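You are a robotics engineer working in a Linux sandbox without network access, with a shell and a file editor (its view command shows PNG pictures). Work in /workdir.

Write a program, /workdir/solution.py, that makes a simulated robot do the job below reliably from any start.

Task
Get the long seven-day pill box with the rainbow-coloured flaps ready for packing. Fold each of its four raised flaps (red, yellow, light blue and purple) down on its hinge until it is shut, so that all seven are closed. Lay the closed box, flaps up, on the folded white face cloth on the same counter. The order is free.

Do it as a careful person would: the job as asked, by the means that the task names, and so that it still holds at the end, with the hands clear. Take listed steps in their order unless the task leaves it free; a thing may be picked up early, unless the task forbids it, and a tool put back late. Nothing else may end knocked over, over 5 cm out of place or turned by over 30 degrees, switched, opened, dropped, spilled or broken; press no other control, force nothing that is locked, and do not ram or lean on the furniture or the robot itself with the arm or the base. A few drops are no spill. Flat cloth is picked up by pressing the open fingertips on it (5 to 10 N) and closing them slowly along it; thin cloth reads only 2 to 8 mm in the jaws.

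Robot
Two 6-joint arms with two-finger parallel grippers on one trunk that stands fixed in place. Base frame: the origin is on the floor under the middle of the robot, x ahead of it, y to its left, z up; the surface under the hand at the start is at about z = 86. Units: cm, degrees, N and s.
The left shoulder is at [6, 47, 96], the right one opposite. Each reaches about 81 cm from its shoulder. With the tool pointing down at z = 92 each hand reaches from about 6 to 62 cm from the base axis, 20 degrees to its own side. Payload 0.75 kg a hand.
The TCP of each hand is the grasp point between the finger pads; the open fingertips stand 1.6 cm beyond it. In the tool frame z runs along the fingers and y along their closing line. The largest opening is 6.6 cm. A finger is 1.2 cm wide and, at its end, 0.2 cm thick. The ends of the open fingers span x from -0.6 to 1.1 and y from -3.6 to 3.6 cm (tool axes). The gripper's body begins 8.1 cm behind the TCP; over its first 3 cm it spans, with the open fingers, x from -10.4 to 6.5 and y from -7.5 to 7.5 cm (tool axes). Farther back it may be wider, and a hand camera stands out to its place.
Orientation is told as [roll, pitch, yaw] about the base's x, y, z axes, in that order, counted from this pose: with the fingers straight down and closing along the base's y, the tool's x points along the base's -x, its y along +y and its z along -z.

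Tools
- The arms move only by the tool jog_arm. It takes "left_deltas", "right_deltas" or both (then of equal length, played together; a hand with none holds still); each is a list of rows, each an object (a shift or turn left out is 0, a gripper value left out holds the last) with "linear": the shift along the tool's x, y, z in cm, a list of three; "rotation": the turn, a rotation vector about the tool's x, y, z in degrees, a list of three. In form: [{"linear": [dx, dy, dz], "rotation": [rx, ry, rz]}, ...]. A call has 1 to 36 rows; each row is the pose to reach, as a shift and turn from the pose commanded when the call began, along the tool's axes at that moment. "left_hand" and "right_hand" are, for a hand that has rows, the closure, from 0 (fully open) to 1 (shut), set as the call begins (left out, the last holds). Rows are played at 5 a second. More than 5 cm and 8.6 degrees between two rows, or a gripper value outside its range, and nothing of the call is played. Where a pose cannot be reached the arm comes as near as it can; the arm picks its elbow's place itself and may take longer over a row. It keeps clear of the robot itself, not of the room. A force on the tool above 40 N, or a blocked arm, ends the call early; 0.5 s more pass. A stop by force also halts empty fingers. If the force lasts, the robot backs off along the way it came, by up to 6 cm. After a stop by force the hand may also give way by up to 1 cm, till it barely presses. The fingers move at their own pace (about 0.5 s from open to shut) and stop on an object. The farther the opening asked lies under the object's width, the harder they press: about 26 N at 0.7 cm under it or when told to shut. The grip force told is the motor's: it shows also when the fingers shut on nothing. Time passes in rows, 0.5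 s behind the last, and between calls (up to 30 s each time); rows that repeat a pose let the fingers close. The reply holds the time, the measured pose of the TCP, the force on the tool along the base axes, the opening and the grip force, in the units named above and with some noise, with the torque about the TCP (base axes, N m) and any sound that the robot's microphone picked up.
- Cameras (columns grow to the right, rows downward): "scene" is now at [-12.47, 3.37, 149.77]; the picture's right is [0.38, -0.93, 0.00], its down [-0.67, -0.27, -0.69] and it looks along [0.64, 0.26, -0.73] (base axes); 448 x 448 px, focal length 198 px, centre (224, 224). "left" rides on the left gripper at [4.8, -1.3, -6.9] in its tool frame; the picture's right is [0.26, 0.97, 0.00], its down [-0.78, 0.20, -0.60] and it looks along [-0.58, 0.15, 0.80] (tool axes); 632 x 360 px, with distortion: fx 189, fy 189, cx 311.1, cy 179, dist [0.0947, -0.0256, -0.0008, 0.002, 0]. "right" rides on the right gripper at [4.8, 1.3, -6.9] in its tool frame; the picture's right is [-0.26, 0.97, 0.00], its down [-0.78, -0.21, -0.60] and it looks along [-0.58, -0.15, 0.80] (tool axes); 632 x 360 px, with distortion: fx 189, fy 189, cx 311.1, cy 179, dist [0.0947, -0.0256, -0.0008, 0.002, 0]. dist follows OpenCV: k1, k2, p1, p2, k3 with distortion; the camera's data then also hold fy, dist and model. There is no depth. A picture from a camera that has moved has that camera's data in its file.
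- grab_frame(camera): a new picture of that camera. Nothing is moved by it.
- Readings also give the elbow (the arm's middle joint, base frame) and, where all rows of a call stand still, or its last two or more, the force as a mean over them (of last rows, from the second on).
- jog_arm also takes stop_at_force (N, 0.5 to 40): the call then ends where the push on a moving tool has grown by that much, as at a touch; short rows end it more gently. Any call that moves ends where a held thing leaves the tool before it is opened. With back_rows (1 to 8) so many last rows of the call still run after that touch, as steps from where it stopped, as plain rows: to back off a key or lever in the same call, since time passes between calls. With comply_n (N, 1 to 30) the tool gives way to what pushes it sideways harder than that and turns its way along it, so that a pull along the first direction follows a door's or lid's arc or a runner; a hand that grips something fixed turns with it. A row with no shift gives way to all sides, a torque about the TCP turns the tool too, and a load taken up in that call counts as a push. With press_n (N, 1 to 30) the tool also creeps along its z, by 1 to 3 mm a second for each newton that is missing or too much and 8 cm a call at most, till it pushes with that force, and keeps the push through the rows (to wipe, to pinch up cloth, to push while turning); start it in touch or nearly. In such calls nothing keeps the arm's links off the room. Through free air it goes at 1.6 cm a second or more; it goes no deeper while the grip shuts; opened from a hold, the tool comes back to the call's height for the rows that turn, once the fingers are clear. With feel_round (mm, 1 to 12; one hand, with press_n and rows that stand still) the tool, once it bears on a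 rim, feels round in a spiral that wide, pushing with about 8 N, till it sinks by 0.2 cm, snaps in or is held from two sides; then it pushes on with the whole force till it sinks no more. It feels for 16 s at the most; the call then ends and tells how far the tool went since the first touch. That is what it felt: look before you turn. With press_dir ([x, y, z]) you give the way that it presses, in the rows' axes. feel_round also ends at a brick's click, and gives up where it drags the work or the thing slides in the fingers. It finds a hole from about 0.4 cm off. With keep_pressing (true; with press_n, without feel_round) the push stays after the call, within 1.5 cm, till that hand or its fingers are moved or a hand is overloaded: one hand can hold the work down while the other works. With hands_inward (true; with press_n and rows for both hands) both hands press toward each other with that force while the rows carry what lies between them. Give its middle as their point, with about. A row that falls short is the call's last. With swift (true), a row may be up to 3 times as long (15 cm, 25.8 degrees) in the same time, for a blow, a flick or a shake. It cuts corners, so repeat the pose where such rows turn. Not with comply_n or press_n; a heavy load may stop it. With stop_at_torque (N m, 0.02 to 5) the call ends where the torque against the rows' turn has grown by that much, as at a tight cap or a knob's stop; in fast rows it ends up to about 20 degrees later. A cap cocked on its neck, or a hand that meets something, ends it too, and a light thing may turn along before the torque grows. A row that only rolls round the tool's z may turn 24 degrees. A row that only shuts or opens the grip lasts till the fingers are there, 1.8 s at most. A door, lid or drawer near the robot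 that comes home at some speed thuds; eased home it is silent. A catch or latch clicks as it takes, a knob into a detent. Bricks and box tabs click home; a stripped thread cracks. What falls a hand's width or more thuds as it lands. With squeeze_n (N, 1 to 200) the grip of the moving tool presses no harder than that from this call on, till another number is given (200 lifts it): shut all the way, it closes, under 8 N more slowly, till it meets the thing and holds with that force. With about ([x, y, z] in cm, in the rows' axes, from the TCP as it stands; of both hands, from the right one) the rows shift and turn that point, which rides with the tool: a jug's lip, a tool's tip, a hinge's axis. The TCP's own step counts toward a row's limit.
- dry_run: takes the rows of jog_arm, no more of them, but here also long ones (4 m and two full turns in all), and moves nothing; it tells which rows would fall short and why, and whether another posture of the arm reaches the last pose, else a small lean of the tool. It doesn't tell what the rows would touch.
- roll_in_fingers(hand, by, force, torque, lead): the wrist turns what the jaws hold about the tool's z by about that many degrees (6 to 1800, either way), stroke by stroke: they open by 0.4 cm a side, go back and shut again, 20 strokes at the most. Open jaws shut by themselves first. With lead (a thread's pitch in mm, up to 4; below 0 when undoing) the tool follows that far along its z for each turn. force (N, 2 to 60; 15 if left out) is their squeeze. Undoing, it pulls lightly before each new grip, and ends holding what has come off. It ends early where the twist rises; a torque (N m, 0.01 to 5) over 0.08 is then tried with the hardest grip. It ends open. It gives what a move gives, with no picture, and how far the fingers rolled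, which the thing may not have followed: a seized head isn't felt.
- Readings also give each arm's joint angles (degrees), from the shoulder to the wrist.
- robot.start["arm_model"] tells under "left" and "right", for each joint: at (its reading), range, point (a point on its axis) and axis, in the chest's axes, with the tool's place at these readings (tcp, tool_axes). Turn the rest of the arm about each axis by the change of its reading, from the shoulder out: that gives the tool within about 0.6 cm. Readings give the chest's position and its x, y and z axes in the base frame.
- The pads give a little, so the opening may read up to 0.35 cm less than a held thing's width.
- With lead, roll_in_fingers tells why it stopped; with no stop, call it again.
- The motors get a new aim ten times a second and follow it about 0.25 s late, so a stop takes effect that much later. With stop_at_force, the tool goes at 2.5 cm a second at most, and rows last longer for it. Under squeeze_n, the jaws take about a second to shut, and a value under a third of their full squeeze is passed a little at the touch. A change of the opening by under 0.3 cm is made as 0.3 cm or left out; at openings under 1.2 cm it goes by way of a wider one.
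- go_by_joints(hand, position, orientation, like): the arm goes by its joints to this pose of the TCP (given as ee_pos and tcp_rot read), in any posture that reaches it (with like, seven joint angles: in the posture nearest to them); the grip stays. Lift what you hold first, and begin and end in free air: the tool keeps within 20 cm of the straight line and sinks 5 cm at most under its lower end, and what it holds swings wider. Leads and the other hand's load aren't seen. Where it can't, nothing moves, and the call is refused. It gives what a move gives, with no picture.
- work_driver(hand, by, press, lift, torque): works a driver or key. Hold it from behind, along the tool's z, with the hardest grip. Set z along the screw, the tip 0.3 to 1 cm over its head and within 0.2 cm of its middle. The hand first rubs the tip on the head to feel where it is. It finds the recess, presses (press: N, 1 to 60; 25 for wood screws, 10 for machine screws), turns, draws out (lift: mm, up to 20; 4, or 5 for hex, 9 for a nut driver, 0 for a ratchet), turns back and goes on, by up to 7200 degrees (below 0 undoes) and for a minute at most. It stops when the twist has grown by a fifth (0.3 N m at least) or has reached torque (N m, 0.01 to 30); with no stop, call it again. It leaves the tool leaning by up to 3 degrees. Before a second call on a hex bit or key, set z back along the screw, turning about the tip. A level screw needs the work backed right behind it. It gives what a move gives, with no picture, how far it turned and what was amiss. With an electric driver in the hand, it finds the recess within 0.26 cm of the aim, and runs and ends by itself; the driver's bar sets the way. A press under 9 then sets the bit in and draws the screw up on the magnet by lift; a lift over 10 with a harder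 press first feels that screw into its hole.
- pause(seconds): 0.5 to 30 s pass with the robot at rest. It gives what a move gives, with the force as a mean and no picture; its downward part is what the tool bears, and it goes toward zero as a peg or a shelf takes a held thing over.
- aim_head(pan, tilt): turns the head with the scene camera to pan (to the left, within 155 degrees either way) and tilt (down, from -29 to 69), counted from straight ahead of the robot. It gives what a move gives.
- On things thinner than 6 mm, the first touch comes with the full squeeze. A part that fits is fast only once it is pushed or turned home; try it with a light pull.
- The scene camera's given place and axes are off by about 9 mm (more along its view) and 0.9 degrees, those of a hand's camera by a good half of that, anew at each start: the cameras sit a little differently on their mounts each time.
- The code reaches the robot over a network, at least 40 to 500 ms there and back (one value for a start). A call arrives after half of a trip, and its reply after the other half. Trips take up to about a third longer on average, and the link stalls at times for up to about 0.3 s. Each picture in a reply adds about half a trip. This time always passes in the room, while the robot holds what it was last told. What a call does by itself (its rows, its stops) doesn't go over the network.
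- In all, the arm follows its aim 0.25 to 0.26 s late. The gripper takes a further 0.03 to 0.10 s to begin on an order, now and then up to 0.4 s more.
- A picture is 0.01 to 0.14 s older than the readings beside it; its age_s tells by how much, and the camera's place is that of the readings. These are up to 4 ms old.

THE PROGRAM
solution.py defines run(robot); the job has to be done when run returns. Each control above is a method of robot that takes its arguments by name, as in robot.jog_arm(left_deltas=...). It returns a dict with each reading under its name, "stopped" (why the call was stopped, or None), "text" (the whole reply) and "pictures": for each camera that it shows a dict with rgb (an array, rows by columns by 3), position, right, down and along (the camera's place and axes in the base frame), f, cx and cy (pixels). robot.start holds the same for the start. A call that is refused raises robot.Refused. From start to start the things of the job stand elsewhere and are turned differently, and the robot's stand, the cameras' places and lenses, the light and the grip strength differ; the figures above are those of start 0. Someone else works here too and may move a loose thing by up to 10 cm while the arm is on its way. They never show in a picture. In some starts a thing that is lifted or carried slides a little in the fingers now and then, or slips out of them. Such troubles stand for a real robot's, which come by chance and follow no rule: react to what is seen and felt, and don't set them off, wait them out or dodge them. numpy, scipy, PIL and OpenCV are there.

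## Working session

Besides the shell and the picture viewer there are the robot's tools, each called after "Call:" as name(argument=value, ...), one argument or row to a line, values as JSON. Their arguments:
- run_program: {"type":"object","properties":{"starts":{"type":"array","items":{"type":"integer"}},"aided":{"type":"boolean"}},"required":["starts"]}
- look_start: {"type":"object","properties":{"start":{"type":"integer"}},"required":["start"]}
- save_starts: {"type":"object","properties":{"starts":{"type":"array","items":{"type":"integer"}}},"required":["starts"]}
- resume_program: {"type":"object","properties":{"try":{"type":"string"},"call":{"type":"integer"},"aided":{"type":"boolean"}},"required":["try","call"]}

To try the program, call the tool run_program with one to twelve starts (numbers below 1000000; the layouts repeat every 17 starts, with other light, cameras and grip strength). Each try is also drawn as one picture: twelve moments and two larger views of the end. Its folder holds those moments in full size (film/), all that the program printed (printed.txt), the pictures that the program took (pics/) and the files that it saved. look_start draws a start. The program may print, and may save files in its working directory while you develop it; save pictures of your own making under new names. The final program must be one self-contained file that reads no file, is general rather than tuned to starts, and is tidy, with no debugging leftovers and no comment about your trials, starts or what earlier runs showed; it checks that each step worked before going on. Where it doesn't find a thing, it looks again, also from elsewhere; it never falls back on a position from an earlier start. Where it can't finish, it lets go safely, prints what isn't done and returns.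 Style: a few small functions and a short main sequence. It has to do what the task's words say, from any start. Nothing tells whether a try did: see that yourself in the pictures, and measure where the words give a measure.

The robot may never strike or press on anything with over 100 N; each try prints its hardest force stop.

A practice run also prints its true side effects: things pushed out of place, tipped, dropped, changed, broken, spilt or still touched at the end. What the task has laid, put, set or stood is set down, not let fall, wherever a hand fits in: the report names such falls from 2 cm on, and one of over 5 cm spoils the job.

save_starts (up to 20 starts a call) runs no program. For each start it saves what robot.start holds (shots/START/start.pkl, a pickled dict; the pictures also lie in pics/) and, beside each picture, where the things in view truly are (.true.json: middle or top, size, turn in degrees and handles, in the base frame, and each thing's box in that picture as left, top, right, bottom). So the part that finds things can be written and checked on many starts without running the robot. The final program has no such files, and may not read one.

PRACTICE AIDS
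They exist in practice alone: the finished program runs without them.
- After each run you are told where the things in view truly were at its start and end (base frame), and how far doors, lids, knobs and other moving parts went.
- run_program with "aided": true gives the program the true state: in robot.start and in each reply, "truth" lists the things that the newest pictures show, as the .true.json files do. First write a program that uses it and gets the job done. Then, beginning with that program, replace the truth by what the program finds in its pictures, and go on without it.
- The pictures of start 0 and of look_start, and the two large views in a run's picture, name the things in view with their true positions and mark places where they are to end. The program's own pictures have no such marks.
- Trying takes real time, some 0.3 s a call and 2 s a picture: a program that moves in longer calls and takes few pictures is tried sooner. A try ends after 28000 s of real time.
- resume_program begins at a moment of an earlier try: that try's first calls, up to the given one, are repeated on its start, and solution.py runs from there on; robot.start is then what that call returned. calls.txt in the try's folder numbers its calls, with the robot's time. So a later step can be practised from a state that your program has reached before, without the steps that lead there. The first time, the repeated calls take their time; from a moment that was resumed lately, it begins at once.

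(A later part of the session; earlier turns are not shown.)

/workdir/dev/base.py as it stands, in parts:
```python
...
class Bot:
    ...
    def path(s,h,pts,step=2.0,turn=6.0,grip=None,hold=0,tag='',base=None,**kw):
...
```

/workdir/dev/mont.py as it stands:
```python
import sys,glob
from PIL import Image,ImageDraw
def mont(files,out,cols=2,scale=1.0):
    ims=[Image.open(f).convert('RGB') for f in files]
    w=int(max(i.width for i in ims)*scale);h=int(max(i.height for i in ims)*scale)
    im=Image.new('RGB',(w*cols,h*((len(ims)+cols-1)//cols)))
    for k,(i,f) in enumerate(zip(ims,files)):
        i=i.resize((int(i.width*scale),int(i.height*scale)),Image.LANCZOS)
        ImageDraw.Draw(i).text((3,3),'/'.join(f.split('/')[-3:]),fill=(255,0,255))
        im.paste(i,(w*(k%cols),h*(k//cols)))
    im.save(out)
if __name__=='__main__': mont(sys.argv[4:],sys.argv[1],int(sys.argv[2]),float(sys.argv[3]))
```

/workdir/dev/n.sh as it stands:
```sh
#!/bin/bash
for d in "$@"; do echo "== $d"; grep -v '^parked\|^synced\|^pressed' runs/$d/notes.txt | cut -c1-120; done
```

Call:
run_program(
  starts=[102,104,105,108,109,111,112,114],
)

```text
start 102: the program ran to its end; ended at 172 s after 80 calls; force stops 0; side effects: none; picture: runs/008_start102/film.png
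truly, at the start (base frame, cm): Monday lid of the pill box middle [42.3, 12.7, 90.5], turned to 100.0 degrees (shut 0.0, open 125.0); Wednesday lid of the pill box middle [44.2, 7.8, 90.5], turned to 100.0 degrees (shut 0.0, open 125.0); Friday lid of the pill box middle [46.0, 3.0, 90.5], turned to 100.0 degrees (shut 0.0, open 125.0); Sunday lid of the pill box middle [47.9, -1.9, 90.5], turned to 100.0 degrees (shut 0.0, open 125.0); pill box middle [42.7, 4.5, 87.1], turned -69.0 degrees; face cloth middle [40.0, 23.6, 86.6], its own corners [[27.9, 29.6, 86.3], [28.0, 29.2, 86.9], [52.0, 29.0, 86.9], [51.9, 29.4, 86.3]], 52% lying open; Tuesday lid of the pill box middle [40.8, 9.3, 88.4], turned to -0.0 degrees (shut 0.0, open 125.0); hot towel cabinet switch middle [49.8, 28.0, 89.4], turned to -7.0 degrees (shut -7.0, open 7.0); Thursday lid of the pill box middle [42.6, 4.5, 88.4], turned to -0.0 degrees (shut 0.0, open 125.0); hot towel cabinet door middle [49.7, 42.9, 105.9], turned to -0.0 degrees (shut 0.0, open 110.0); Saturday lid of the pill box middle [44.5, -0.4, 88.4], turned to -0.0 degrees (shut 0.0, open 125.0); kettle switch middle [57.3, 7.7, 89.8], turned to 0.0 degrees (shut 0.0, open 14.0); kettle lid middle [67.1, 12.9, 107.5], turned to -0.0 degrees (shut 0.0, open 82.0); vitamin tablet middle [47.4, -19.3, 86.8], turned -90.0 degrees; vitamin tablet middle [47.4, -21.7, 86.8], turned -90.0 degrees; tablet dish middle [48.2, -20.5, 86.8], turned -90.0 degrees
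truly, at the end (base frame, cm): Monday lid of the pill box middle [30.3, 22.7, 89.5], turned to -0.0 degrees (shut 0.0, open 125.0); Wednesday lid of the pill box middle [35.5, 22.6, 89.4], turned to -0.0 degrees (shut 0.0, open 125.0); Friday lid of the pill box middle [40.7, 22.5, 89.4], turned to -0.0 degrees (shut 0.0, open 125.0); Sunday lid of the pill box middle [45.9, 22.4, 89.4], turned to -0.0 degrees (shut 0.0, open 125.0); pill box middle [38.1, 22.7, 88.1], turned -1.0 degrees; face cloth middle [40.0, 23.6, 86.5], its own corners [[27.9, 29.6, 86.3], [27.9, 29.2, 86.9], [52.0, 29.0, 86.9], [51.9, 29.4, 86.3]], 52% lying open; Tuesday lid of the pill box middle [32.9, 22.6, 89.5], turned to -0.0 degrees (shut 0.0, open 125.0); Thursday lid of the pill box middle [38.1, 22.6, 89.4], turned to -0.0 degrees (shut 0.0, open 125.0); hot towel cabinet door middle [49.7, 42.9, 105.9], turned to -0.0 degrees (shut 0.0, open 110.0); Saturday lid of the pill box middle [43.3, 22.5, 89.4], turned to -0.0 degrees (shut 0.0, open 125.0); electric toothbrush button middle [50.6, -30.5, 97.6], slid to -0.0 (shut 0.0, open 0.3); hot towel cabinet switch middle [49.8, 28.0, 89.4], turned to -7.0 degrees (shut -7.0, open 7.0); electric toothbrush middle [52.0, -30.5, 96.7], turned -90.0 degrees; face cleansing brush button middle [51.0, -43.5, 89.3], slid to -0.0 (shut 0.0, open 0.3); vitamin tablet middle [47.4, -21.7, 86.8], turned -90.0 degrees; face cleansing brush middle [51.0, -46.5, 87.5], turned -90.0 degrees
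truly, parts that move: Monday lid of the pill box turns from 0 (shut) to 125 (open) degrees: 100 at the start, -0 to 100 on the way, -0 at the end; Wednesday lid of the pill box turns from 0 (shut) to 125 (open) degrees: 100 at the start, -0 to 100 on the way, -0 at the end; Friday lid of the pill box turns from 0 (shut) to 125 (open) degrees: 100 at the start, -0 to 100 on the way, -0 at the end; Sunday lid of the pill box turns from 0 (shut) to 125 (open) degrees: 100 at the start, -0 to 100 on the way, -0 at the end; Tuesday lid of the pill box turns from 0 (shut) to 125 (open) degrees: -0 at the start, -0 to -0 on the way, -0 at the end; hot towel cabinet switch turns from -7 (shut) to 7 (open) degrees: -7 at the start, -7 to -7 on the way, -7 at the end; Thursday lid of the pill box turns from 0 (shut) to 125 (open) degrees: -0 at the start, -0 to -0 on the way, -0 at the end; hot towel cabinet door turns from 0 (shut) to 110 (open) degrees: -0 at the start, -0 to -0 on the way, -0 at the end
All seven flaps are shut and the box lies on the cloth.

start 104: the program ran to its end; ended at 162 s after 79 calls; force stops 0; side effects: none; picture: runs/008_start104/film.png
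truly, at the start (base frame, cm): Monday lid of the pill box middle [26.1, 1.7, 90.5], turned to 100.0 degrees (shut 0.0, open 125.0); Wednesday lid of the pill box middle [29.9, 5.2, 90.5], turned to 100.0 degrees (shut 0.0, open 125.0); Friday lid of the pill box middle [33.7, 8.7, 90.5], turned to 100.0 degrees (shut 0.0, open 125.0); Sunday lid of the pill box middle [37.5, 12.3, 90.5], turned to 100.0 degrees (shut 0.0, open 125.0); pill box middle [33.5, 5.1, 87.1], turned 43.0 degrees; face cloth middle [35.0, 23.6, 86.6], its own corners [[22.9, 29.7, 86.3], [23.0, 29.2, 86.9], [47.0, 29.0, 86.9], [46.9, 29.4, 86.3]], 52% lying open; Tuesday lid of the pill box middle [29.8, 1.5, 88.4], turned to -0.0 degrees (shut 0.0, open 125.0); vitamin tablet middle [37.3, -19.3, 86.8], turned -90.0 degrees; tablet dish middle [38.1, -20.5, 86.8], turned -90.0 degrees; vitamin tablet middle [39.4, -20.5, 86.8], turned -90.0 degrees; Thursday lid of the pill box middle [33.6, 5.0, 88.4], turned to -0.0 degrees (shut 0.0, open 125.0); vitamin tablet middle [37.3, -21.7, 86.8], turned -90.0 degrees; Saturday lid of the pill box middle [37.4, 8.6, 88.4], turned to -0.0 degrees (shut 0.0, open 125.0); electric toothbrush button middle [45.6, -30.5, 97.6], slid to -0.0 (shut 0.0, open 0.3); electric toothbrush middle [47.0, -30.5, 96.7], turned -90.0 degrees; aroma diffuser power button middle [56.5, -7.5, 88.0], slid to -0.0 (shut 0.0, open 0.3)
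truly, at the end (base frame, cm): Monday lid of the pill box middle [25.2, 22.8, 89.5], turned to -0.0 degrees (shut 0.0, open 125.0); Wednesday lid of the pill box middle [30.4, 22.7, 89.4], turned to -0.0 degrees (shut 0.0, open 125.0); Friday lid of the pill box middle [35.6, 22.6, 89.4], turned to -0.0 degrees (shut 0.0, open 125.0); Sunday lid of the pill box middle [40.8, 22.5, 89.4], turned to -0.0 degrees (shut 0.0, open 125.0); pill box middle [33.0, 22.7, 88.1], turned -1.0 degrees; face cloth middle [35.0, 23.6, 86.5], its own corners [[22.9, 29.6, 86.3], [22.9, 29.2, 86.9], [47.0, 29.0, 86.9], [46.9, 29.4, 86.3]], 52% lying open; Tuesday lid of the pill box middle [27.8, 22.8, 89.5], turned to -0.0 degrees (shut 0.0, open 125.0); Thursday lid of the pill box middle [33.0, 22.7, 89.4], turned to -0.0 degrees (shut 0.0, open 125.0); hot towel cabinet door middle [44.7, 42.9, 105.9], turned to 0.0 degrees (shut 0.0, open 110.0); electric toothbrush button middle [45.6, -30.5, 97.6], slid to -0.0 (shut 0.0, open 0.3); Saturday lid of the pill box middle [38.2, 22.5, 89.4], turned to -0.0 degrees (shut 0.0, open 125.0); vitamin tablet middle [37.3, -21.7, 86.8], turned -90.0 degrees; electric toothbrush middle [47.0, -30.5, 96.7], turned -90.0 degrees; face cleansing brush button middle [46.0, -43.5, 89.3], slid to -0.0 (shut 0.0, open 0.3); tablet dish middle [38.1, -20.5, 86.8], turned -90.0 degrees; vitamin tablet middle [37.3, -19.3, 86.8], turned -90.0 degrees
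truly, parts that move: Monday lid of the pill box turns from 0 (shut) to 125 (open) degrees: 100 at the start, -0 to 100 on the way, -0 at the end; Wednesday lid of the pill box turns from 0 (shut) to 125 (open) degrees: 100 at the start, -0 to 100 on the way, -0 at the end; Friday lid of the pill box turns from 0 (shut) to 125 (open) degrees: 100 at the start, -0 to 100 on the way, -0 at the end; Sunday lid of the pill box turns from 0 (shut) to 125 (open) degrees: 100 at the start, -0 to 100 on the way, -0 at the end; Tuesday lid of the pill box turns from 0 (shut) to 125 (open) degrees: -0 at the start, -0 to 0.2 on the way, -0 at the end; Thursday lid of the pill box turns from 0 (shut) to 125 (open) degrees: -0 at the start, -0 to -0 on the way, -0 at the end; Saturday lid of the pill box turns from 0 (shut) to 125 (open) degrees: -0 at the start, -0 to -0 on the way, -0 at the end; electric toothbrush button slides from 0 (shut) to 3 (open) mm: -0 at the start, -0 to -0 on the way, -0 at the end
All seven flaps are shut and the box lies on the cloth.

start 105: the program ran to its end; ended at 272 s after 97 calls; force stops 0; side effects: none; picture: runs/008_start105/film.png
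truly, at the start (base frame, cm): Monday lid of the pill box middle [47.8, -17.3, 90.5], turned to 100.0 degrees (shut 0.0, open 125.0); Wednesday lid of the pill box middle [42.6, -16.5, 90.5], turned to 100.0 degrees (shut 0.0, open 125.0); Friday lid of the pill box middle [37.5, -15.6, 90.5], turned to 100.0 degrees (shut 0.0, open 125.0); Sunday lid of the pill box middle [32.4, -14.7, 90.5], turned to 100.0 degrees (shut 0.0, open 125.0); pill box middle [40.5, -13.5, 87.1], turned 170.0 degrees; face cloth middle [40.0, 23.6, 86.6], its own corners [[27.8, 29.7, 86.3], [27.9, 29.3, 86.9], [52.0, 29.0, 86.9], [51.9, 29.5, 86.3]], 52% lying open; electric toothbrush button middle [50.6, -30.5, 97.6], slid to -0.0 (shut 0.0, open 0.3); Saturday lid of the pill box middle [35.4, -12.5, 88.4], turned to -0.0 degrees (shut 0.0, open 125.0); Thursday lid of the pill box middle [40.5, -13.4, 88.4], turned to -0.0 degrees (shut 0.0, open 125.0); vitamin tablet middle [38.2, -33.5, 86.8], turned -90.0 degrees; electric toothbrush middle [52.0, -30.5, 96.7], turned -90.0 degrees; vitamin tablet middle [40.3, -34.7, 86.8], turned -90.0 degrees; tablet dish middle [39.0, -34.7, 86.8], turned -90.0 degrees; Tuesday lid of the pill box middle [45.6, -14.3, 88.4], turned to -0.0 degrees (shut 0.0, open 125.0); vitamin tablet middle [38.2, -35.9, 86.8], turned -90.0 degrees; kettle switch middle [57.3, 7.8, 89.8], turned to 0.0 degrees (shut 0.0, open 14.0)
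truly, at the end (base frame, cm): Monday lid of the pill box middle [47.8, -17.3, 90.5], turned to 100.0 degrees (shut 0.0, open 125.0); Wednesday lid of the pill box middle [42.6, -16.5, 90.5], turned to 100.0 degrees (shut 0.0, open 125.0); Friday lid of the pill box middle [37.5, -15.6, 90.5], turned to 100.0 degrees (shut 0.0, open 125.0); Sunday lid of the pill box middle [32.4, -14.7, 90.5], turned to 100.0 degrees (shut 0.0, open 125.0); pill box middle [40.5, -13.5, 87.1], turned 170.0 degrees; face cloth middle [40.0, 23.6, 86.6], its own corners [[27.8, 29.7, 86.3], [27.9, 29.3, 86.9], [52.0, 29.0, 86.9], [51.9, 29.5, 86.3]], 52% lying open; Thursday lid of the pill box middle [40.5, -13.4, 88.4], turned to -0.0 degrees (shut 0.0, open 125.0); Saturday lid of the pill box middle [35.4, -12.5, 88.4], turned to -0.0 degrees (shut 0.0, open 125.0); Tuesday lid of the pill box middle [45.6, -14.3, 88.4], turned to -0.0 degrees (shut 0.0, open 125.0); electric toothbrush middle [52.0, -30.5, 96.7], turned -90.0 degrees; vitamin tablet middle [38.2, -33.5, 86.8], turned -90.0 degrees; aroma diffuser power button middle [61.5, -7.5, 88.0], slid to -0.0 (shut 0.0, open 0.3); dental drawer middle [46.5, -12.0, 73.0], slid to 0.0 (shut 0.0, open 35.0); vitamin tablet middle [40.3, -34.7, 86.8], turned -90.0 degrees; tablet dish middle [39.0, -34.7, 86.8], turned -90.0 degrees; vitamin tablet middle [38.2, -35.9, 86.8], turned -90.0 degrees
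truly, parts that move: Monday lid of the pill box turns from 0 (shut) to 125 (open) degrees: 100 at the start, 100 to 100 on the way, 100 at the end; Wednesday lid of the pill box turns from 0 (shut) to 125 (open) degrees: 100 at the start, 100 to 100 on the way, 100 at the end; Friday lid of the pill box turns from 0 (shut) to 125 (open) degrees: 100 at the start, 100 to 100 on the way, 100 at the end; Sunday lid of the pill box turns from 0 (shut) to 125 (open) degrees: 100 at the start, 100 to 100 on the way, 100 at the end; electric toothbrush button slides from 0 (shut) to 3 (open) mm: -0 at the start, -0 to -0 on the way, -0 at the end; Saturday lid of the pill box turns from 0 (shut) to 125 (open) degrees: -0 at the start, -0 to -0 on the way, -0 at the end; Thursday lid of the pill box turns from 0 (shut) to 125 (open) degrees: -0 at the start, -0 to -0 on the way, -0 at the end; Tuesday lid of the pill box turns from 0 (shut) to 125 (open) degrees: -0 at the start, -0 to -0 on the way, -0 at the end
Starting afresh: the box is no longer where it was seen.
Starting afresh: the box is no longer where it was seen.
Starting afresh: the box is no longer where it was seen.
Starting afresh: the box is no longer where it was seen.
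Starting afresh: the box is no longer where it was seen.
Starting afresh: the box is no longer where it was seen.
Starting afresh: the box is no longer where it was seen.
Starting afresh: the box is no longer where it was seen.
Starting afresh: the box is no longer where it was seen.
Starting afresh: the box is no longer where it was seen.
Starting afresh: the box is no longer where it was seen.
Starting afresh: the box is no longer where it was seen.
Not done

start 108: the program ran to its end; ended at 184 s after 78 calls; force stops 0; side effects: none; picture: runs/008_start108/film.png
truly, at the start (base frame, cm): Monday lid of the pill box middle [38.8, -2.8, 90.5], turned to 100.0 degrees (shut 0.0, open 125.0); Wednesday lid of the pill box middle [38.8, 2.4, 90.5], turned to 100.0 degrees (shut 0.0, open 125.0); Friday lid of the pill box middle [38.7, 7.6, 90.5], turned to 100.0 degrees (shut 0.0, open 125.0); Sunday lid of the pill box middle [38.7, 12.8, 90.5], turned to 100.0 degrees (shut 0.0, open 125.0); pill box middle [41.3, 5.0, 87.1], turned 90.0 degrees; face cloth middle [40.0, 23.6, 86.6], its own corners [[27.8, 29.7, 86.3], [27.9, 29.3, 86.9], [52.0, 29.0, 86.9], [51.9, 29.5, 86.3]], 52% lying open; Saturday lid of the pill box middle [41.4, 10.2, 88.4], turned to -0.0 degrees (shut 0.0, open 125.0); Tuesday lid of the pill box middle [41.4, -0.2, 88.4], turned to -0.0 degrees (shut 0.0, open 125.0); vitamin tablet middle [42.6, -19.3, 86.8], turned -90.0 degrees; Thursday lid of the pill box middle [41.4, 5.0, 88.4], turned to -0.0 degrees (shut 0.0, open 125.0); tablet dish middle [43.4, -20.5, 86.8], turned -90.0 degrees; vitamin tablet middle [42.6, -21.7, 86.8], turned -90.0 degrees; vitamin tablet middle [44.7, -20.5, 86.8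], turned -90.0 degrees; hot towel cabinet switch middle [49.8, 28.0, 89.4], turned to -7.0 degrees (shut -7.0, open 7.0); electric toothbrush button middle [50.6, -30.5, 97.6], slid to -0.0 (shut 0.0, open 0.3); electric toothbrush middle [52.0, -30.5, 96.7], turned -90.0 degrees
truly, at the end (base frame, cm): Monday lid of the pill box middle [46.1, 22.7, 89.4], turned to -0.0 degrees (shut 0.0, open 125.0); Wednesday lid of the pill box middle [40.9, 22.9, 89.4], turned to -0.0 degrees (shut 0.0, open 125.0); Friday lid of the pill box middle [35.7, 23.1, 89.4], turned to -0.0 degrees (shut 0.0, open 125.0); Sunday lid of the pill box middle [30.5, 23.3, 89.5], turned to -0.0 degrees (shut 0.0, open 125.0); pill box middle [38.3, 22.9, 88.1], turned 178.0 degrees; face cloth middle [40.3, 23.3, 86.5], its own corners [[28.1, 29.3, 86.3], [28.2, 28.9, 86.9], [52.2, 28.7, 86.9], [52.2, 29.2, 86.3]], 53% lying open; Saturday lid of the pill box middle [33.1, 23.2, 89.5], turned to -0.0 degrees (shut 0.0, open 125.0); Thursday lid of the pill box middle [38.3, 23.0, 89.4], turned to -0.0 degrees (shut 0.0, open 125.0); hot towel cabinet door middle [49.7, 42.9, 105.9], turned to 0.0 degrees (shut 0.0, open 110.0); Tuesday lid of the pill box middle [43.5, 22.8, 89.4], turned to -0.0 degrees (shut 0.0, open 125.0); electric toothbrush button middle [50.6, -30.5, 97.6], slid to -0.0 (shut 0.0, open 0.3); vitamin tablet middle [42.6, -19.3, 86.8], turned -90.0 degrees; tablet dish middle [43.4, -20.5, 86.8], turned -90.0 degrees; face cleansing brush button middle [51.0, -43.5, 89.3], slid to -0.0 (shut 0.0, open 0.3); electric toothbrush middle [52.0, -30.5, 96.7], turned -90.0 degrees; hot towel cabinet switch middle [49.8, 28.0, 89.4], turned to -7.0 degrees (shut -7.0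, open 7.0)
truly, parts that move: Monday lid of the pill box turns from 0 (shut) to 125 (open) degrees: 100 at the start, -0 to 100 on the way, -0 at the end; Wednesday lid of the pill box turns from 0 (shut) to 125 (open) degrees: 100 at the start, -0 to 100 on the way, -0 at the end; Friday lid of the pill box turns from 0 (shut) to 125 (open) degrees: 100 at the start, -0 to 100 on the way, -0 at the end; Sunday lid of the pill box turns from 0 (shut) to 125 (open) degrees: 100 at the start, -0 to 100 on the way, -0 at the end; Saturday lid of the pill box turns from 0 (shut) to 125 (open) degrees: -0 at the start, -0 to -0 on the way, -0 at the end; Tuesday lid of the pill box turns from 0 (shut) to 125 (open) degrees: -0 at the start, -0 to -0 on the way, -0 at the end; Thursday lid of the pill box turns from 0 (shut) to 125 (open) degrees: -0 at the start, -0 to -0 on the way, -0 at the end; hot towel cabinet switch turns from -7 (shut) to 7 (open) degrees: -7 at the start, -7 to -7 on the way, -7 at the end
All seven flaps are shut and the box lies on the cloth.

start 109: the program ran to its end; ended at 277 s after 97 calls; force stops 0; side effects: none; picture: runs/008_start109/film.png
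truly, at the start (base frame, cm): Monday lid of the pill box middle [23.0, -30.2, 90.5], turned to 100.0 degrees (shut 0.0, open 125.0); Wednesday lid of the pill box middle [28.2, -29.5, 90.5], turned to 100.0 degrees (shut 0.0, open 125.0); Friday lid of the pill box middle [33.3, -28.8, 90.5], turned to 100.0 degrees (shut 0.0, open 125.0); Sunday lid of the pill box middle [38.5, -28.2, 90.5], turned to 100.0 degrees (shut 0.0, open 125.0); pill box middle [31.1, -31.7, 87.1], turned 7.0 degrees; face cloth middle [35.0, 18.6, 86.6], its own corners [[22.9, 24.7, 86.3], [23.0, 24.2, 86.9], [47.0, 24.0, 86.9], [46.9, 24.4, 86.3]], 52% lying open; electric toothbrush middle [47.0, -35.5, 96.7], turned -90.0 degrees; hot towel cabinet door middle [44.7, 37.9, 105.9], turned to 0.0 degrees (shut 0.0, open 110.0); face cleansing brush button middle [46.0, -48.5, 89.3], slid to -0.0 (shut 0.0, open 0.3); vitamin tablet middle [35.3, -44.1, 86.8], turned -90.0 degrees; vitamin tablet middle [33.2, -42.9, 86.8], turned -90.0 degrees; tablet dish middle [34.0, -44.1, 86.8], turned -90.0 degrees; vitamin tablet middle [33.2, -45.3, 86.8], turned -90.0 degrees; Saturday lid of the pill box middle [36.3, -31.1, 88.4], turned to -0.0 degrees (shut 0.0, open 125.0); face brush head middle [46.0, -55.5, 89.9], turned to 0.0 degrees (shut 0.0, open 360.0); face cleansing brush middle [46.0, -51.5, 87.5], turned -90.0 degrees
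truly, at the end (base frame, cm): Monday lid of the pill box middle [23.0, -30.2, 90.5], turned to 100.0 degrees (shut 0.0, open 125.0); Wednesday lid of the pill box middle [28.2, -29.5, 90.5], turned to 100.0 degrees (shut 0.0, open 125.0); Friday lid of the pill box middle [33.3, -28.8, 90.5], turned to 100.0 degrees (shut 0.0, open 125.0); Sunday lid of the pill box middle [38.5, -28.2, 90.5], turned to 100.0 degrees (shut 0.0, open 125.0); pill box middle [31.1, -31.7, 87.1], turned 7.0 degrees; face cloth middle [35.0, 18.6, 86.6], its own corners [[22.9, 24.7, 86.3], [23.0, 24.2, 86.9], [47.0, 24.0, 86.9], [46.9, 24.4, 86.3]], 52% lying open; Thursday lid of the pill box middle [31.1, -31.8, 88.4], turned to -0.0 degrees (shut 0.0, open 125.0); Tuesday lid of the pill box middle [25.9, -32.5, 88.4], turned to -0.0 degrees (shut 0.0, open 125.0); Saturday lid of the pill box middle [36.3, -31.1, 88.4], turned to -0.0 degrees (shut 0.0, open 125.0); vitamin tablet middle [33.2, -42.9, 86.8], turned -90.0 degrees; tablet dish middle [34.0, -44.1, 86.8], turned -90.0 degrees; vitamin tablet middle [35.3, -44.1, 86.8], turned -90.0 degrees; vitamin tablet middle [33.2, -45.3, 86.8], turned -90.0 degrees; electric toothbrush middle [47.0, -35.5, 96.7], turned -90.0 degrees; hot towel cabinet door middle [44.7, 37.9, 105.9], turned to 0.0 degrees (shut 0.0, open 110.0); dental drawer middle [41.5, -17.0, 73.0], slid to 0.0 (shut 0.0, open 35.0)
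truly, parts that move: Monday lid of the pill box turns from 0 (shut) to 125 (open) degrees: 100 at the start, 100 to 100 on the way, 100 at the end; Wednesday lid of the pill box turns from 0 (shut) to 125 (open) degrees: 100 at the start, 100 to 100 on the way, 100 at the end; Friday lid of the pill box turns from 0 (shut) to 125 (open) degrees: 100 at the start, 100 to 100 on the way, 100 at the end; Sunday lid of the pill box turns from 0 (shut) to 125 (open) degrees: 100 at the start, 100 to 100 on the way, 100 at the end; hot towel cabinet door turns from 0 (shut) to 110 (open) degrees: 0 at the start, 0 to 0 on the way, 0 at the end; face cleansing brush button slides from 0 (shut) to 3 (open) mm: -0 at the start, -0 to -0 on the way, -0 at the end; Saturday lid of the pill box turns from 0 (shut) to 125 (open) degrees: -0 at the start, -0 to -0 on the way, -0 at the end; face brush head turns from 0 (shut) to 360 (open) degrees: 0 at the start, 0 to 0 on the way, 0 at the end
Starting afresh: the box is no longer where it was seen.
Starting afresh: the box is no longer where it was seen.
Starting afresh: the box is no longer where it was seen.
Starting afresh: the box is no longer where it was seen.
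Starting afresh: the box is no longer where it was seen.
Starting afresh: the box is no longer where it was seen.
Starting afresh: the box is no longer where it was seen.
Starting afresh: the box is no longer where it was seen.
Starting afresh: the box is no longer where it was seen.
Starting afresh: the box is no longer where it was seen.
Starting afresh: the box is no longer where it was seen.
Starting afresh: the box is no longer where it was seen.
Not done

start 111: the program ran to its end; ended at 208 s after 83 calls; force stops 0; side effects: none; picture: runs/008_start111/film.png
truly, at the start (base frame, cm): Monday lid of the pill box middle [33.5, -20.3, 90.5], turned to 100.0 degrees (shut 0.0, open 125.0); Wednesday lid of the pill box middle [38.2, -18.1, 90.5], turned to 100.0 degrees (shut 0.0, open 125.0); Friday lid of the pill box middle [42.9, -15.9, 90.5], turned to 100.0 degrees (shut 0.0, open 125.0); pill box middle [41.6, -19.3, 87.1], turned 25.0 degrees; face cloth middle [40.0, 18.6, 86.6], its own corners [[27.8, 24.7, 86.3], [27.9, 24.3, 86.9], [52.0, 24.0, 86.9], [51.9, 24.5, 86.3]], 52% lying open; hot towel cabinet door middle [49.7, 37.9, 105.9], turned to 0.0 degrees (shut 0.0, open 110.0); Tuesday lid of the pill box middle [36.9, -21.6, 88.4], turned to -0.0 degrees (shut 0.0, open 125.0); Thursday lid of the pill box middle [41.6, -19.4, 88.4], turned to -0.0 degrees (shut 0.0, open 125.0); electric toothbrush middle [52.0, -35.5, 96.7], turned -90.0 degrees; Saturday lid of the pill box middle [46.3, -17.2, 88.4], turned to -0.0 degrees (shut 0.0, open 125.0); vitamin tablet middle [38.2, -42.1, 86.8], turned -90.0 degrees; hot towel cabinet switch middle [49.8, 23.0, 89.4], turned to -7.0 degrees (shut -7.0, open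 7.0); tablet dish middle [39.0, -43.3, 86.8], turned -90.0 degrees; vitamin tablet middle [40.3, -43.3, 86.8], turned -90.0 degrees; vitamin tablet middle [38.2, -44.5, 86.8], turned -90.0 degrees; first aid drawer middle [46.5, 40.1, 73.0], slid to 0.0 (shut 0.0, open 35.0)
truly, at the end (base frame, cm): Monday lid of the pill box middle [30.3, 19.3, 89.5], turned to -0.0 degrees (shut 0.0, open 125.0); Wednesday lid of the pill box middle [35.5, 19.2, 89.4], turned to -0.0 degrees (shut 0.0, open 125.0); Friday lid of the pill box middle [40.7, 19.0, 89.4], turned to -0.0 degrees (shut 0.0, open 125.0); Sunday lid of the pill box middle [45.9, 18.8, 89.4], turned to -0.0 degrees (shut 0.0, open 125.0); pill box middle [38.1, 19.2, 88.1], turned -2.0 degrees; face cloth middle [40.2, 18.5, 86.5], its own corners [[28.1, 24.4, 86.3], [28.2, 24.0, 87.0], [52.0, 24.0, 86.9], [52.0, 24.5, 86.3]], 51% lying open; vitamin tablet middle [38.2, -42.1, 86.8], turned -90.0 degrees; vitamin tablet middle [38.2, -44.5, 86.8], turned -90.0 degrees; tablet dish middle [39.0, -43.3, 86.8], turned -90.0 degrees; Tuesday lid of the pill box middle [32.9, 19.3, 89.5], turned to -0.0 degrees (shut 0.0, open 125.0); vitamin tablet middle [40.3, -43.3, 86.8], turned -90.0 degrees; Thursday lid of the pill box middle [38.1, 19.1, 89.4], turned to -0.0 degrees (shut 0.0, open 125.0); hot towel cabinet door middle [49.7, 37.9, 105.9], turned to 0.0 degrees (shut 0.0, open 110.0); electric toothbrush button middle [50.6, -35.5, 97.6], slid to -0.0 (shut 0.0, open 0.3); Saturday lid of the pill box middle [43.3, 18.9, 89.4], turned to -0.0 degrees (shut 0.0, open 125.0); electric toothbrush middle [52.0, -35.5, 96.7], turned -90.0 degrees
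truly, parts that move: Monday lid of the pill box turns from 0 (shut) to 125 (open) degrees: 100 at the start, -0 to 100 on the way, -0 at the end; Wednesday lid of the pill box turns from 0 (shut) to 125 (open) degrees: 100 at the start, -0 to 100 on the way, -0 at the end; Friday lid of the pill box turns from 0 (shut) to 125 (open) degrees: 100 at the start, -0 to 100 on the way, -0 at the end; hot towel cabinet door turns from 0 (shut) to 110 (open) degrees: 0 at the start, 0 to 0 on the way, 0 at the end; Tuesday lid of the pill box turns from 0 (shut) to 125 (open) degrees: -0 at the start, -0 to 0.2 on the way, -0 at the end; Thursday lid of the pill box turns from 0 (shut) to 125 (open) degrees: -0 at the start, -0 to -0 on the way, -0 at the end; Saturday lid of the pill box turns from 0 (shut) to 125 (open) degrees: -0 at the start, -0 to -0 on the way, -0 at the end; hot towel cabinet switch turns from -7 (shut) to 7 (open) degrees: -7 at the start, -7 to -7 on the way, -7 at the end
All seven flaps are shut and the box lies on the cloth.

start 112: the program ran to its end; ended at 168 s after 80 calls; force stops 0; side effects: none; picture: runs/008_start112/film.png
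truly, at the start (base frame, cm): Monday lid of the pill box middle [36.4, -14.8, 90.5], turned to 100.0 degrees (shut 0.0, open 125.0); Wednesday lid of the pill box middle [38.0, -9.8, 90.5], turned to 100.0 degrees (shut 0.0, open 125.0); Friday lid of the pill box middle [39.7, -4.9, 90.5], turned to 100.0 degrees (shut 0.0, open 125.0); Sunday lid of the pill box middle [41.4, 0.0, 90.5], turned to 100.0 degrees (shut 0.0, open 125.0); pill box middle [41.3, -8.2, 87.1], turned 71.0 degrees; face cloth middle [35.0, 18.6, 86.6], its own corners [[22.9, 24.7, 86.3], [23.0, 24.2, 86.9], [47.0, 24.0, 86.9], [46.9, 24.4, 86.3]], 52% lying open; electric toothbrush middle [47.0, -35.5, 96.7], turned -90.0 degrees; Tuesday lid of the pill box middle [39.7, -13.2, 88.4], turned to -0.0 degrees (shut 0.0, open 125.0); vitamin tablet middle [33.2, -38.8, 86.8], turned -90.0 degrees; Thursday lid of the pill box middle [41.4, -8.2, 88.4], turned to -0.0 degrees (shut 0.0, open 125.0); vitamin tablet middle [35.3, -40.0, 86.8], turned -90.0 degrees; tablet dish middle [34.0, -40.0, 86.8], turned -90.0 degrees; vitamin tablet middle [33.2, -41.2, 86.8], turned -90.0 degrees; Saturday lid of the pill box middle [43.1, -3.3, 88.4], turned to -0.0 degrees (shut 0.0, open 125.0); hot towel cabinet switch middle [44.8, 23.0, 89.4], turned to -7.0 degrees (shut -7.0, open 7.0); kettle switch middle [52.3, 2.7, 89.8], turned to 0.0 degrees (shut 0.0, open 14.0)
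truly, at the end (base frame, cm): Monday lid of the pill box middle [41.0, 17.6, 89.4], turned to -0.0 degrees (shut 0.0, open 125.0); Wednesday lid of the pill box middle [35.8, 17.9, 89.4], turned to -0.0 degrees (shut 0.0, open 125.0); Friday lid of the pill box middle [30.6, 18.1, 89.4], turned to -0.0 degrees (shut 0.0, open 125.0); Sunday lid of the pill box middle [25.4, 18.4, 89.5], turned to -0.0 degrees (shut 0.0, open 125.0); pill box middle [33.2, 17.9, 88.1], turned 177.0 degrees; face cloth middle [35.4, 18.2, 86.5], its own corners [[23.2, 24.2, 86.3], [23.3, 23.8, 86.9], [47.3, 23.7, 86.9], [47.3, 24.2, 86.3]], 53% lying open; vitamin tablet middle [33.2, -38.8, 86.8], turned -90.0 degrees; vitamin tablet middle [33.2, -41.2, 86.8], turned -90.0 degrees; tablet dish middle [34.0, -40.0, 86.8], turned -90.0 degrees; vitamin tablet middle [35.3, -40.0, 86.8], turned -90.0 degrees; hot towel cabinet door middle [44.7, 37.9, 105.9], turned to 0.0 degrees (shut 0.0, open 110.0); Saturday lid of the pill box middle [28.0, 18.3, 89.5], turned to -0.0 degrees (shut 0.0, open 125.0); electric toothbrush button middle [45.6, -35.5, 97.6], slid to -0.0 (shut 0.0, open 0.3); Thursday lid of the pill box middle [33.2, 18.0, 89.4], turned to -0.0 degrees (shut 0.0, open 125.0); electric toothbrush middle [47.0, -35.5, 96.7], turned -90.0 degrees; Tuesday lid of the pill box middle [38.4, 17.7, 89.4], turned to -0.0 degrees (shut 0.0, open 125.0)
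truly, parts that move: Monday lid of the pill box turns from 0 (shut) to 125 (open) degrees: 100 at the start, -0 to 100 on the way, -0 at the end; Wednesday lid of the pill box turns from 0 (shut) to 125 (open) degrees: 100 at the start, -0 to 100 on the way, -0 at the end; Friday lid of the pill box turns from 0 (shut) to 125 (open) degrees: 100 at the start, -0 to 100 on the way, -0 at the end; Sunday lid of the pill box turns from 0 (shut) to 125 (open) degrees: 100 at the start, -0 to 100 on the way, -0 at the end; Tuesday lid of the pill box turns from 0 (shut) to 125 (open) degrees: -0 at the start, -0 to -0 on the way, -0 at the end; Thursday lid of the pill box turns from 0 (shut) to 125 (open) degrees: -0 at the start, -0 to -0 on the way, -0 at the end; Saturday lid of the pill box turns from 0 (shut) to 125 (open) degrees: -0 at the start, -0 to -0 on the way, -0 at the end; hot towel cabinet switch turns from -7 (shut) to 7 (open) degrees: -7 at the start, -7 to -7 on the way, -7 at the end
All seven flaps are shut and the box lies on the cloth.

start 114: the program ran to its end; ended at 165 s after 81 calls; force stops 0; side effects: none; picture: runs/008_start114/film.png
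truly, at the start (base frame, cm): Monday lid of the pill box middle [47.5, -29.6, 90.5], turned to 100.0 degrees (shut 0.0, open 125.0); Wednesday lid of the pill box middle [44.2, -25.5, 90.5], turned to 100.0 degrees (shut 0.0, open 125.0); Friday lid of the pill box middle [40.9, -21.5, 90.5], turned to 100.0 degrees (shut 0.0, open 125.0); Sunday lid of the pill box middle [37.6, -17.5, 90.5], turned to 100.0 degrees (shut 0.0, open 125.0); pill box middle [44.5, -21.9, 87.1], turned 129.0 degrees; face cloth middle [40.0, 18.6, 86.6], its own corners [[27.8, 24.7, 86.3], [27.9, 24.3, 86.9], [52.0, 24.0, 86.9], [51.9, 24.5, 86.3]], 52% lying open; electric toothbrush button middle [50.6, -35.5, 97.6], slid to -0.0 (shut 0.0, open 0.3); vitamin tablet middle [38.2, -38.5, 86.8], turned -90.0 degrees; face cleansing brush button middle [51.0, -48.5, 89.3], slid to -0.0 (shut 0.0, open 0.3); electric toothbrush middle [52.0, -35.5, 96.7], turned -90.0 degrees; vitamin tablet middle [40.3, -37.3, 86.8], turned -90.0 degrees; tablet dish middle [39.0, -37.3, 86.8], turned -90.0 degrees; vitamin tablet middle [38.2, -36.1, 86.8], turned -90.0 degrees; face brush head middle [51.0, -55.5, 89.9], turned to 0.0 degrees (shut 0.0, open 360.0); face cleansing brush middle [51.0, -51.5, 87.5], turned -90.0 degrees; Saturday lid of the pill box middle [41.3, -17.8, 88.4], turned to -0.0 degrees (shut 0.0, open 125.0)
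truly, at the end (base frame, cm): Monday lid of the pill box middle [46.1, 17.4, 89.4], turned to -0.0 degrees (shut 0.0, open 125.0); Wednesday lid of the pill box middle [40.9, 17.7, 89.4], turned to -0.0 degrees (shut 0.0, open 125.0); Friday lid of the pill box middle [35.7, 18.1, 89.4], turned to -0.0 degrees (shut 0.0, open 125.0); Sunday lid of the pill box middle [30.5, 18.5, 89.5], turned to -0.0 degrees (shut 0.0, open 125.0); pill box middle [38.3, 17.8, 88.1], turned 176.0 degrees; face cloth middle [40.3, 18.4, 86.5], its own corners [[28.1, 24.4, 86.3], [28.2, 24.0, 86.9], [52.2, 23.8, 86.9], [52.1, 24.3, 86.3]], 52% lying open; vitamin tablet middle [38.2, -38.5, 86.8], turned -90.0 degrees; vitamin tablet middle [38.2, -36.1, 86.8], turned -90.0 degrees; tablet dish middle [39.0, -37.3, 86.8], turned -90.0 degrees; vitamin tablet middle [40.3, -37.3, 86.8], turned -90.0 degrees; Saturday lid of the pill box middle [33.1, 18.3, 89.5], turned to -0.0 degrees (shut 0.0, open 125.0); hot towel cabinet door middle [49.7, 37.9, 105.9], turned to 0.0 degrees (shut 0.0, open 110.0); Thursday lid of the pill box middle [38.3, 17.9, 89.4], turned to -0.0 degrees (shut 0.0, open 125.0); electric toothbrush button middle [50.6, -35.5, 97.6], slid to -0.0 (shut 0.0, open 0.3); electric toothbrush middle [52.0, -35.5, 96.7], turned -90.0 degrees; Tuesday lid of the pill box middle [43.5, 17.5, 89.4], turned to -0.0 degrees (shut 0.0, open 125.0)
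truly, parts that move: Monday lid of the pill box turns from 0 (shut) to 125 (open) degrees: 100 at the start, -0 to 100 on the way, -0 at the end; Wednesday lid of the pill box turns from 0 (shut) to 125 (open) degrees: 100 at the start, -0 to 100 on the way, -0 at the end; Friday lid of the pill box turns from 0 (shut) to 125 (open) degrees: 100 at the start, -0 to 100 on the way, -0 at the end; Sunday lid of the pill box turns from 0 (shut) to 125 (open) degrees: 100 at the start, -0 to 100 on the way, -0 at the end; electric toothbrush button slides from 0 (shut) to 3 (open) mm: -0 at the start, -0 to -0 on the way, -0 at the end; face cleansing brush button slides from 0 (shut) to 3 (open) mm: -0 at the start, -0 to -0 on the way, -0 at the end; face brush head turns from 0 (shut) to 360 (open) degrees: 0 at the start, 0 to 0 on the way, 0 at the end; Saturday lid of the pill box turns from 0 (shut) to 125 (open) degrees: -0 at the start, -0 to 0.5 on the way, -0 at the end
All seven flaps are shut and the box lies on the cloth.
```

```bash
cd /workdir; for d in 008_start105 008_start109; do head -10 runs/$d/notes.txt | cut -c1-130; done; dev/n.sh 008_start111; grep -h -A1 '^parked' runs/008_start102/notes.txt | head -12; python3 - <<'EOF'
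import sys,glob,pickle; sys.path.insert(0,'dev')
from mont import mont
f=[]
for d in ('105','109'):
    f+=[p for p in sorted(glob.glob(f'runs/008_start{d}/pics/*.png')) if 'scene' not in p][2:3]
    L=pickle.load(open(f'runs/008_start{d}/log.pkl','rb'))
    k=[i for i,e in enumerate(L) if e[0]=='grab_frame'][1]
    print(L[k-1][2]['text'][:900])
mont(f,'/tmp/a.png',2,1)
EOF
```

```text
parked left [-0.1 -0.4 -0.  -0.9 -0.2 -0.2]
synced left [-0.1  0.  -0.1 -0.1  0.   0. ]
parked right [ 0.3  0.3  0.1  0.1 -0.3  0.2]
synced right [ 0.2  0.  -0.   0.1  0.  -0.2]
survey (43.5,-11.0,86.0|170) (43.0,26.0,87.0|1) 2.6 1.9
plan right G(170,20,2.6) G(180,20,2.6) (42.0,0.0,86.0|0)
inspect (40.0,-12.6,86.2|170) [104.   0. 102.   2. 100.   0. 100.] [118 407] 4.0
parked right [ 0.2  0.2 -0.3 -0.3  0.3  0.6]
synced right [ 0.2  0.1 -0.3 -0.4  0.4  0.1]
survey (43.5,-11.0,86.0|170) (43.0,26.0,87.0|1) 2.5 1.9
parked left [-0.5  0.2  0.   0.3  0.   0.1]
synced left [-0.2  0.2 -0.1  0.2  0.4  0. ]
parked right [-0.3 -0.3 -0.1 -0.3  0.  -0.2]
synced right [-0.3 -0.2 -0.2 -0.2  0.2  0. ]
survey (33.0,-34.0,86.0|4) (36.0,17.5,87.0|-1) 3.2 1.9
plan right G(184,20,2.6) G(180,20,2.6) (36.0,-1.0,86.0|0)
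inspect (30.3,-30.8,86.3|9) [102.   0.  98.   0. 100.   0. 102.] [ 76 396] 4.5
parked right [ 0.2  0.1 -0.3 -0.3  0.8  0.6]
synced right [ 0.2  0.  -0.3 -0.3  0.8  0.4]
survey (33.0,-34.0,86.0|5) (36.0,17.5,87.0|-1) 3.1 1.9
== 008_start111
survey (42.0,-18.5,86.0|26) (39.5,20.0,87.0|1) 3.2 2.0
plan right G(206,20,2.6) G(180,20,2.6) (39.0,0.0,86.0|0)
inspect (41.6,-19.8,86.1|28) [102.   0. 102.   2. 102.   0.  nan] [420 419] 3.9
survey (39.0,0.5,86.0|-3) (39.5,20.0,87.0|-1) 3.7 2.0
inspect (38.9,-1.1,86.0|-2) [ 98.  nan  32.   0. 102.   0. 102.] [269 325] 2.9
inspect (39.0,-0.9,86.1|-2) [92.  0. 34.  0. nan nan nan] [313 313] 2.4
inspect (38.9,-0.8,86.0|-4) [  0.   0.  34.   2. 102.   0.  nan] [390 390] 3.3
inspect (38.8,-0.6,86.0|-4) [  0.   0.  30.   0. 100.   0.  nan] [397 397] 3.6
inspect (38.9,-0.8,86.0|-5) [  0.   2.   0.   0. 100.   0. 102.] [359 359] 3.4
inspect (38.6,-0.5,86.1|-5) [  0.   0.   0.   0.   0.  12. 100.] [383 383] 3.6
inspect (38.4,-0.2,86.0|-5) [0. 0. 2. 0. 0. 0. 0.] [531 531] 3.8
survey (38.0,1.0,86.0|-5) (39.5,20.0,87.0|-1) 4.2 2.0
plan left G(-185,20,2.6) G(-181,20,2.6) (38.0,20.0,87.0|-1)
inspect (38.6,0.2,86.2|-5) [ 0.  0.  2.  2.  0.  0. nan] [440 440] 3.6
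inspect (38.5,19.4,87.4|-1) [0. 0. 2. 2. 2. 0. 0.] [518 518] 4.2
survey (38.0,20.5,87.0|-1) (39.5,20.0,87.0|-1) 4.0 1.8
parked left [ 0.1 -0.2  0.1 -0.2 -0.2 -0.1]
synced left [ 0.  -0.1 -0.1 -0.2  0.1  0. ]
parked right [0.  0.3 0.  0.7 0.  0.2]
synced right [ 0.1  0.1 -0.   0.4 -0.1  0. ]
--
parked left [ 0.2 -0.4 -0.3  0.5  0.6 -0.1]
synced left [ 0.1 -0.1 -0.3  0.5  0.6  0. ]
--
parked left [ 0.1 -0.2 -0.3  0.6  0.6 -0.7]
synced left [ 0.1 -0.1 -0.3  0.6  0.7 -0.3]
--
parked left [ 0.2 -0.1 -0.3  0.6  0.8 -0.6]
clock: 19.8
left_ee_pos: [20.33, 38.03, 103.25]
left_tcp_rot: [0.0, 0.2, 0.0]
left_wrist_force: [-1.1, -0.2, 0.3]
left_ft_torque: [0.03, -0.08, 0.0]
left_width: 6.59
left_gripper_force: 0.1
left_joint angles: [32.0, -36.4, 0.0, 127.3, 0.1, 89.4, 32.0]
left_elbow: [-4.98, 53.89, 123.7]
right_ee_pos: [39.38, -11.35, 95.96]
right_tcp_rot: [1.0, 19.0, 170.0]
right_wrist_force: [-10.8, -14.1, -2.2]
right_ft_torque: [-0.27, 0.32, -0.22]
right_width: 6.59
right_gripper_force: 0.1
right_joint angles: [54.0, 21.9, 0.0, 81.2, -18.6, 70.2, -110.6]
right_elbow: [15.81, -33.51, 121.61]
right joints allow a turn about the tool's z of: [280.0, -60.0]
chest position: [0.0, 0.02, 95.99]
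chest axes: [[1.0, 0.0, 0.0], [0.0, 1.0, 0.0], [0.0, 0.0, 1.0]]
head pan, tilt: [0.0, 50.1]
clock: 18.9
left_ee_pos: [20.17, 38.15, 103.26]
left_tcp_rot: [0.2, 0.4, 0.0]
left_wrist_force: [-5.8, 2.9, -0.2]
left_ft_torque: [0.31, 0.29, 0.03]
left_width: 6.59
left_gripper_force: 0.1
left_joint angles: [31.9, -36.7, 0.0, 127.5, 0.1, 89.7, 31.9]
left_elbow: [-5.2, 53.99, 123.6]
right_ee_pos: [29.33, -33.38, 96.75]
right_tcp_rot: [-0.1, 19.9, -176.1]
right_wrist_force: [-0.3, 0.3, 8.1]
right_ft_torque: [-0.16, 0.33, -0.13]
right_width: 6.59
right_gripper_force: 0.1
right_joint angles: [38.4, -24.7, 0.0, 134.6, -13.7, 54.2, -139.1]
right_elbow: [0.41, -51.4, 125.69]
right joints allow a turn about the tool's z of: [310.0, -30.0]
chest position: [-0.02, 0.01, 96.02]
chest axes: [[1.0, 0.0, 0.0], [0.0, 1.0, 0.0], [0.0, 0.0, 1.0]]
head pan, tilt: [0.1, 50.0]
```

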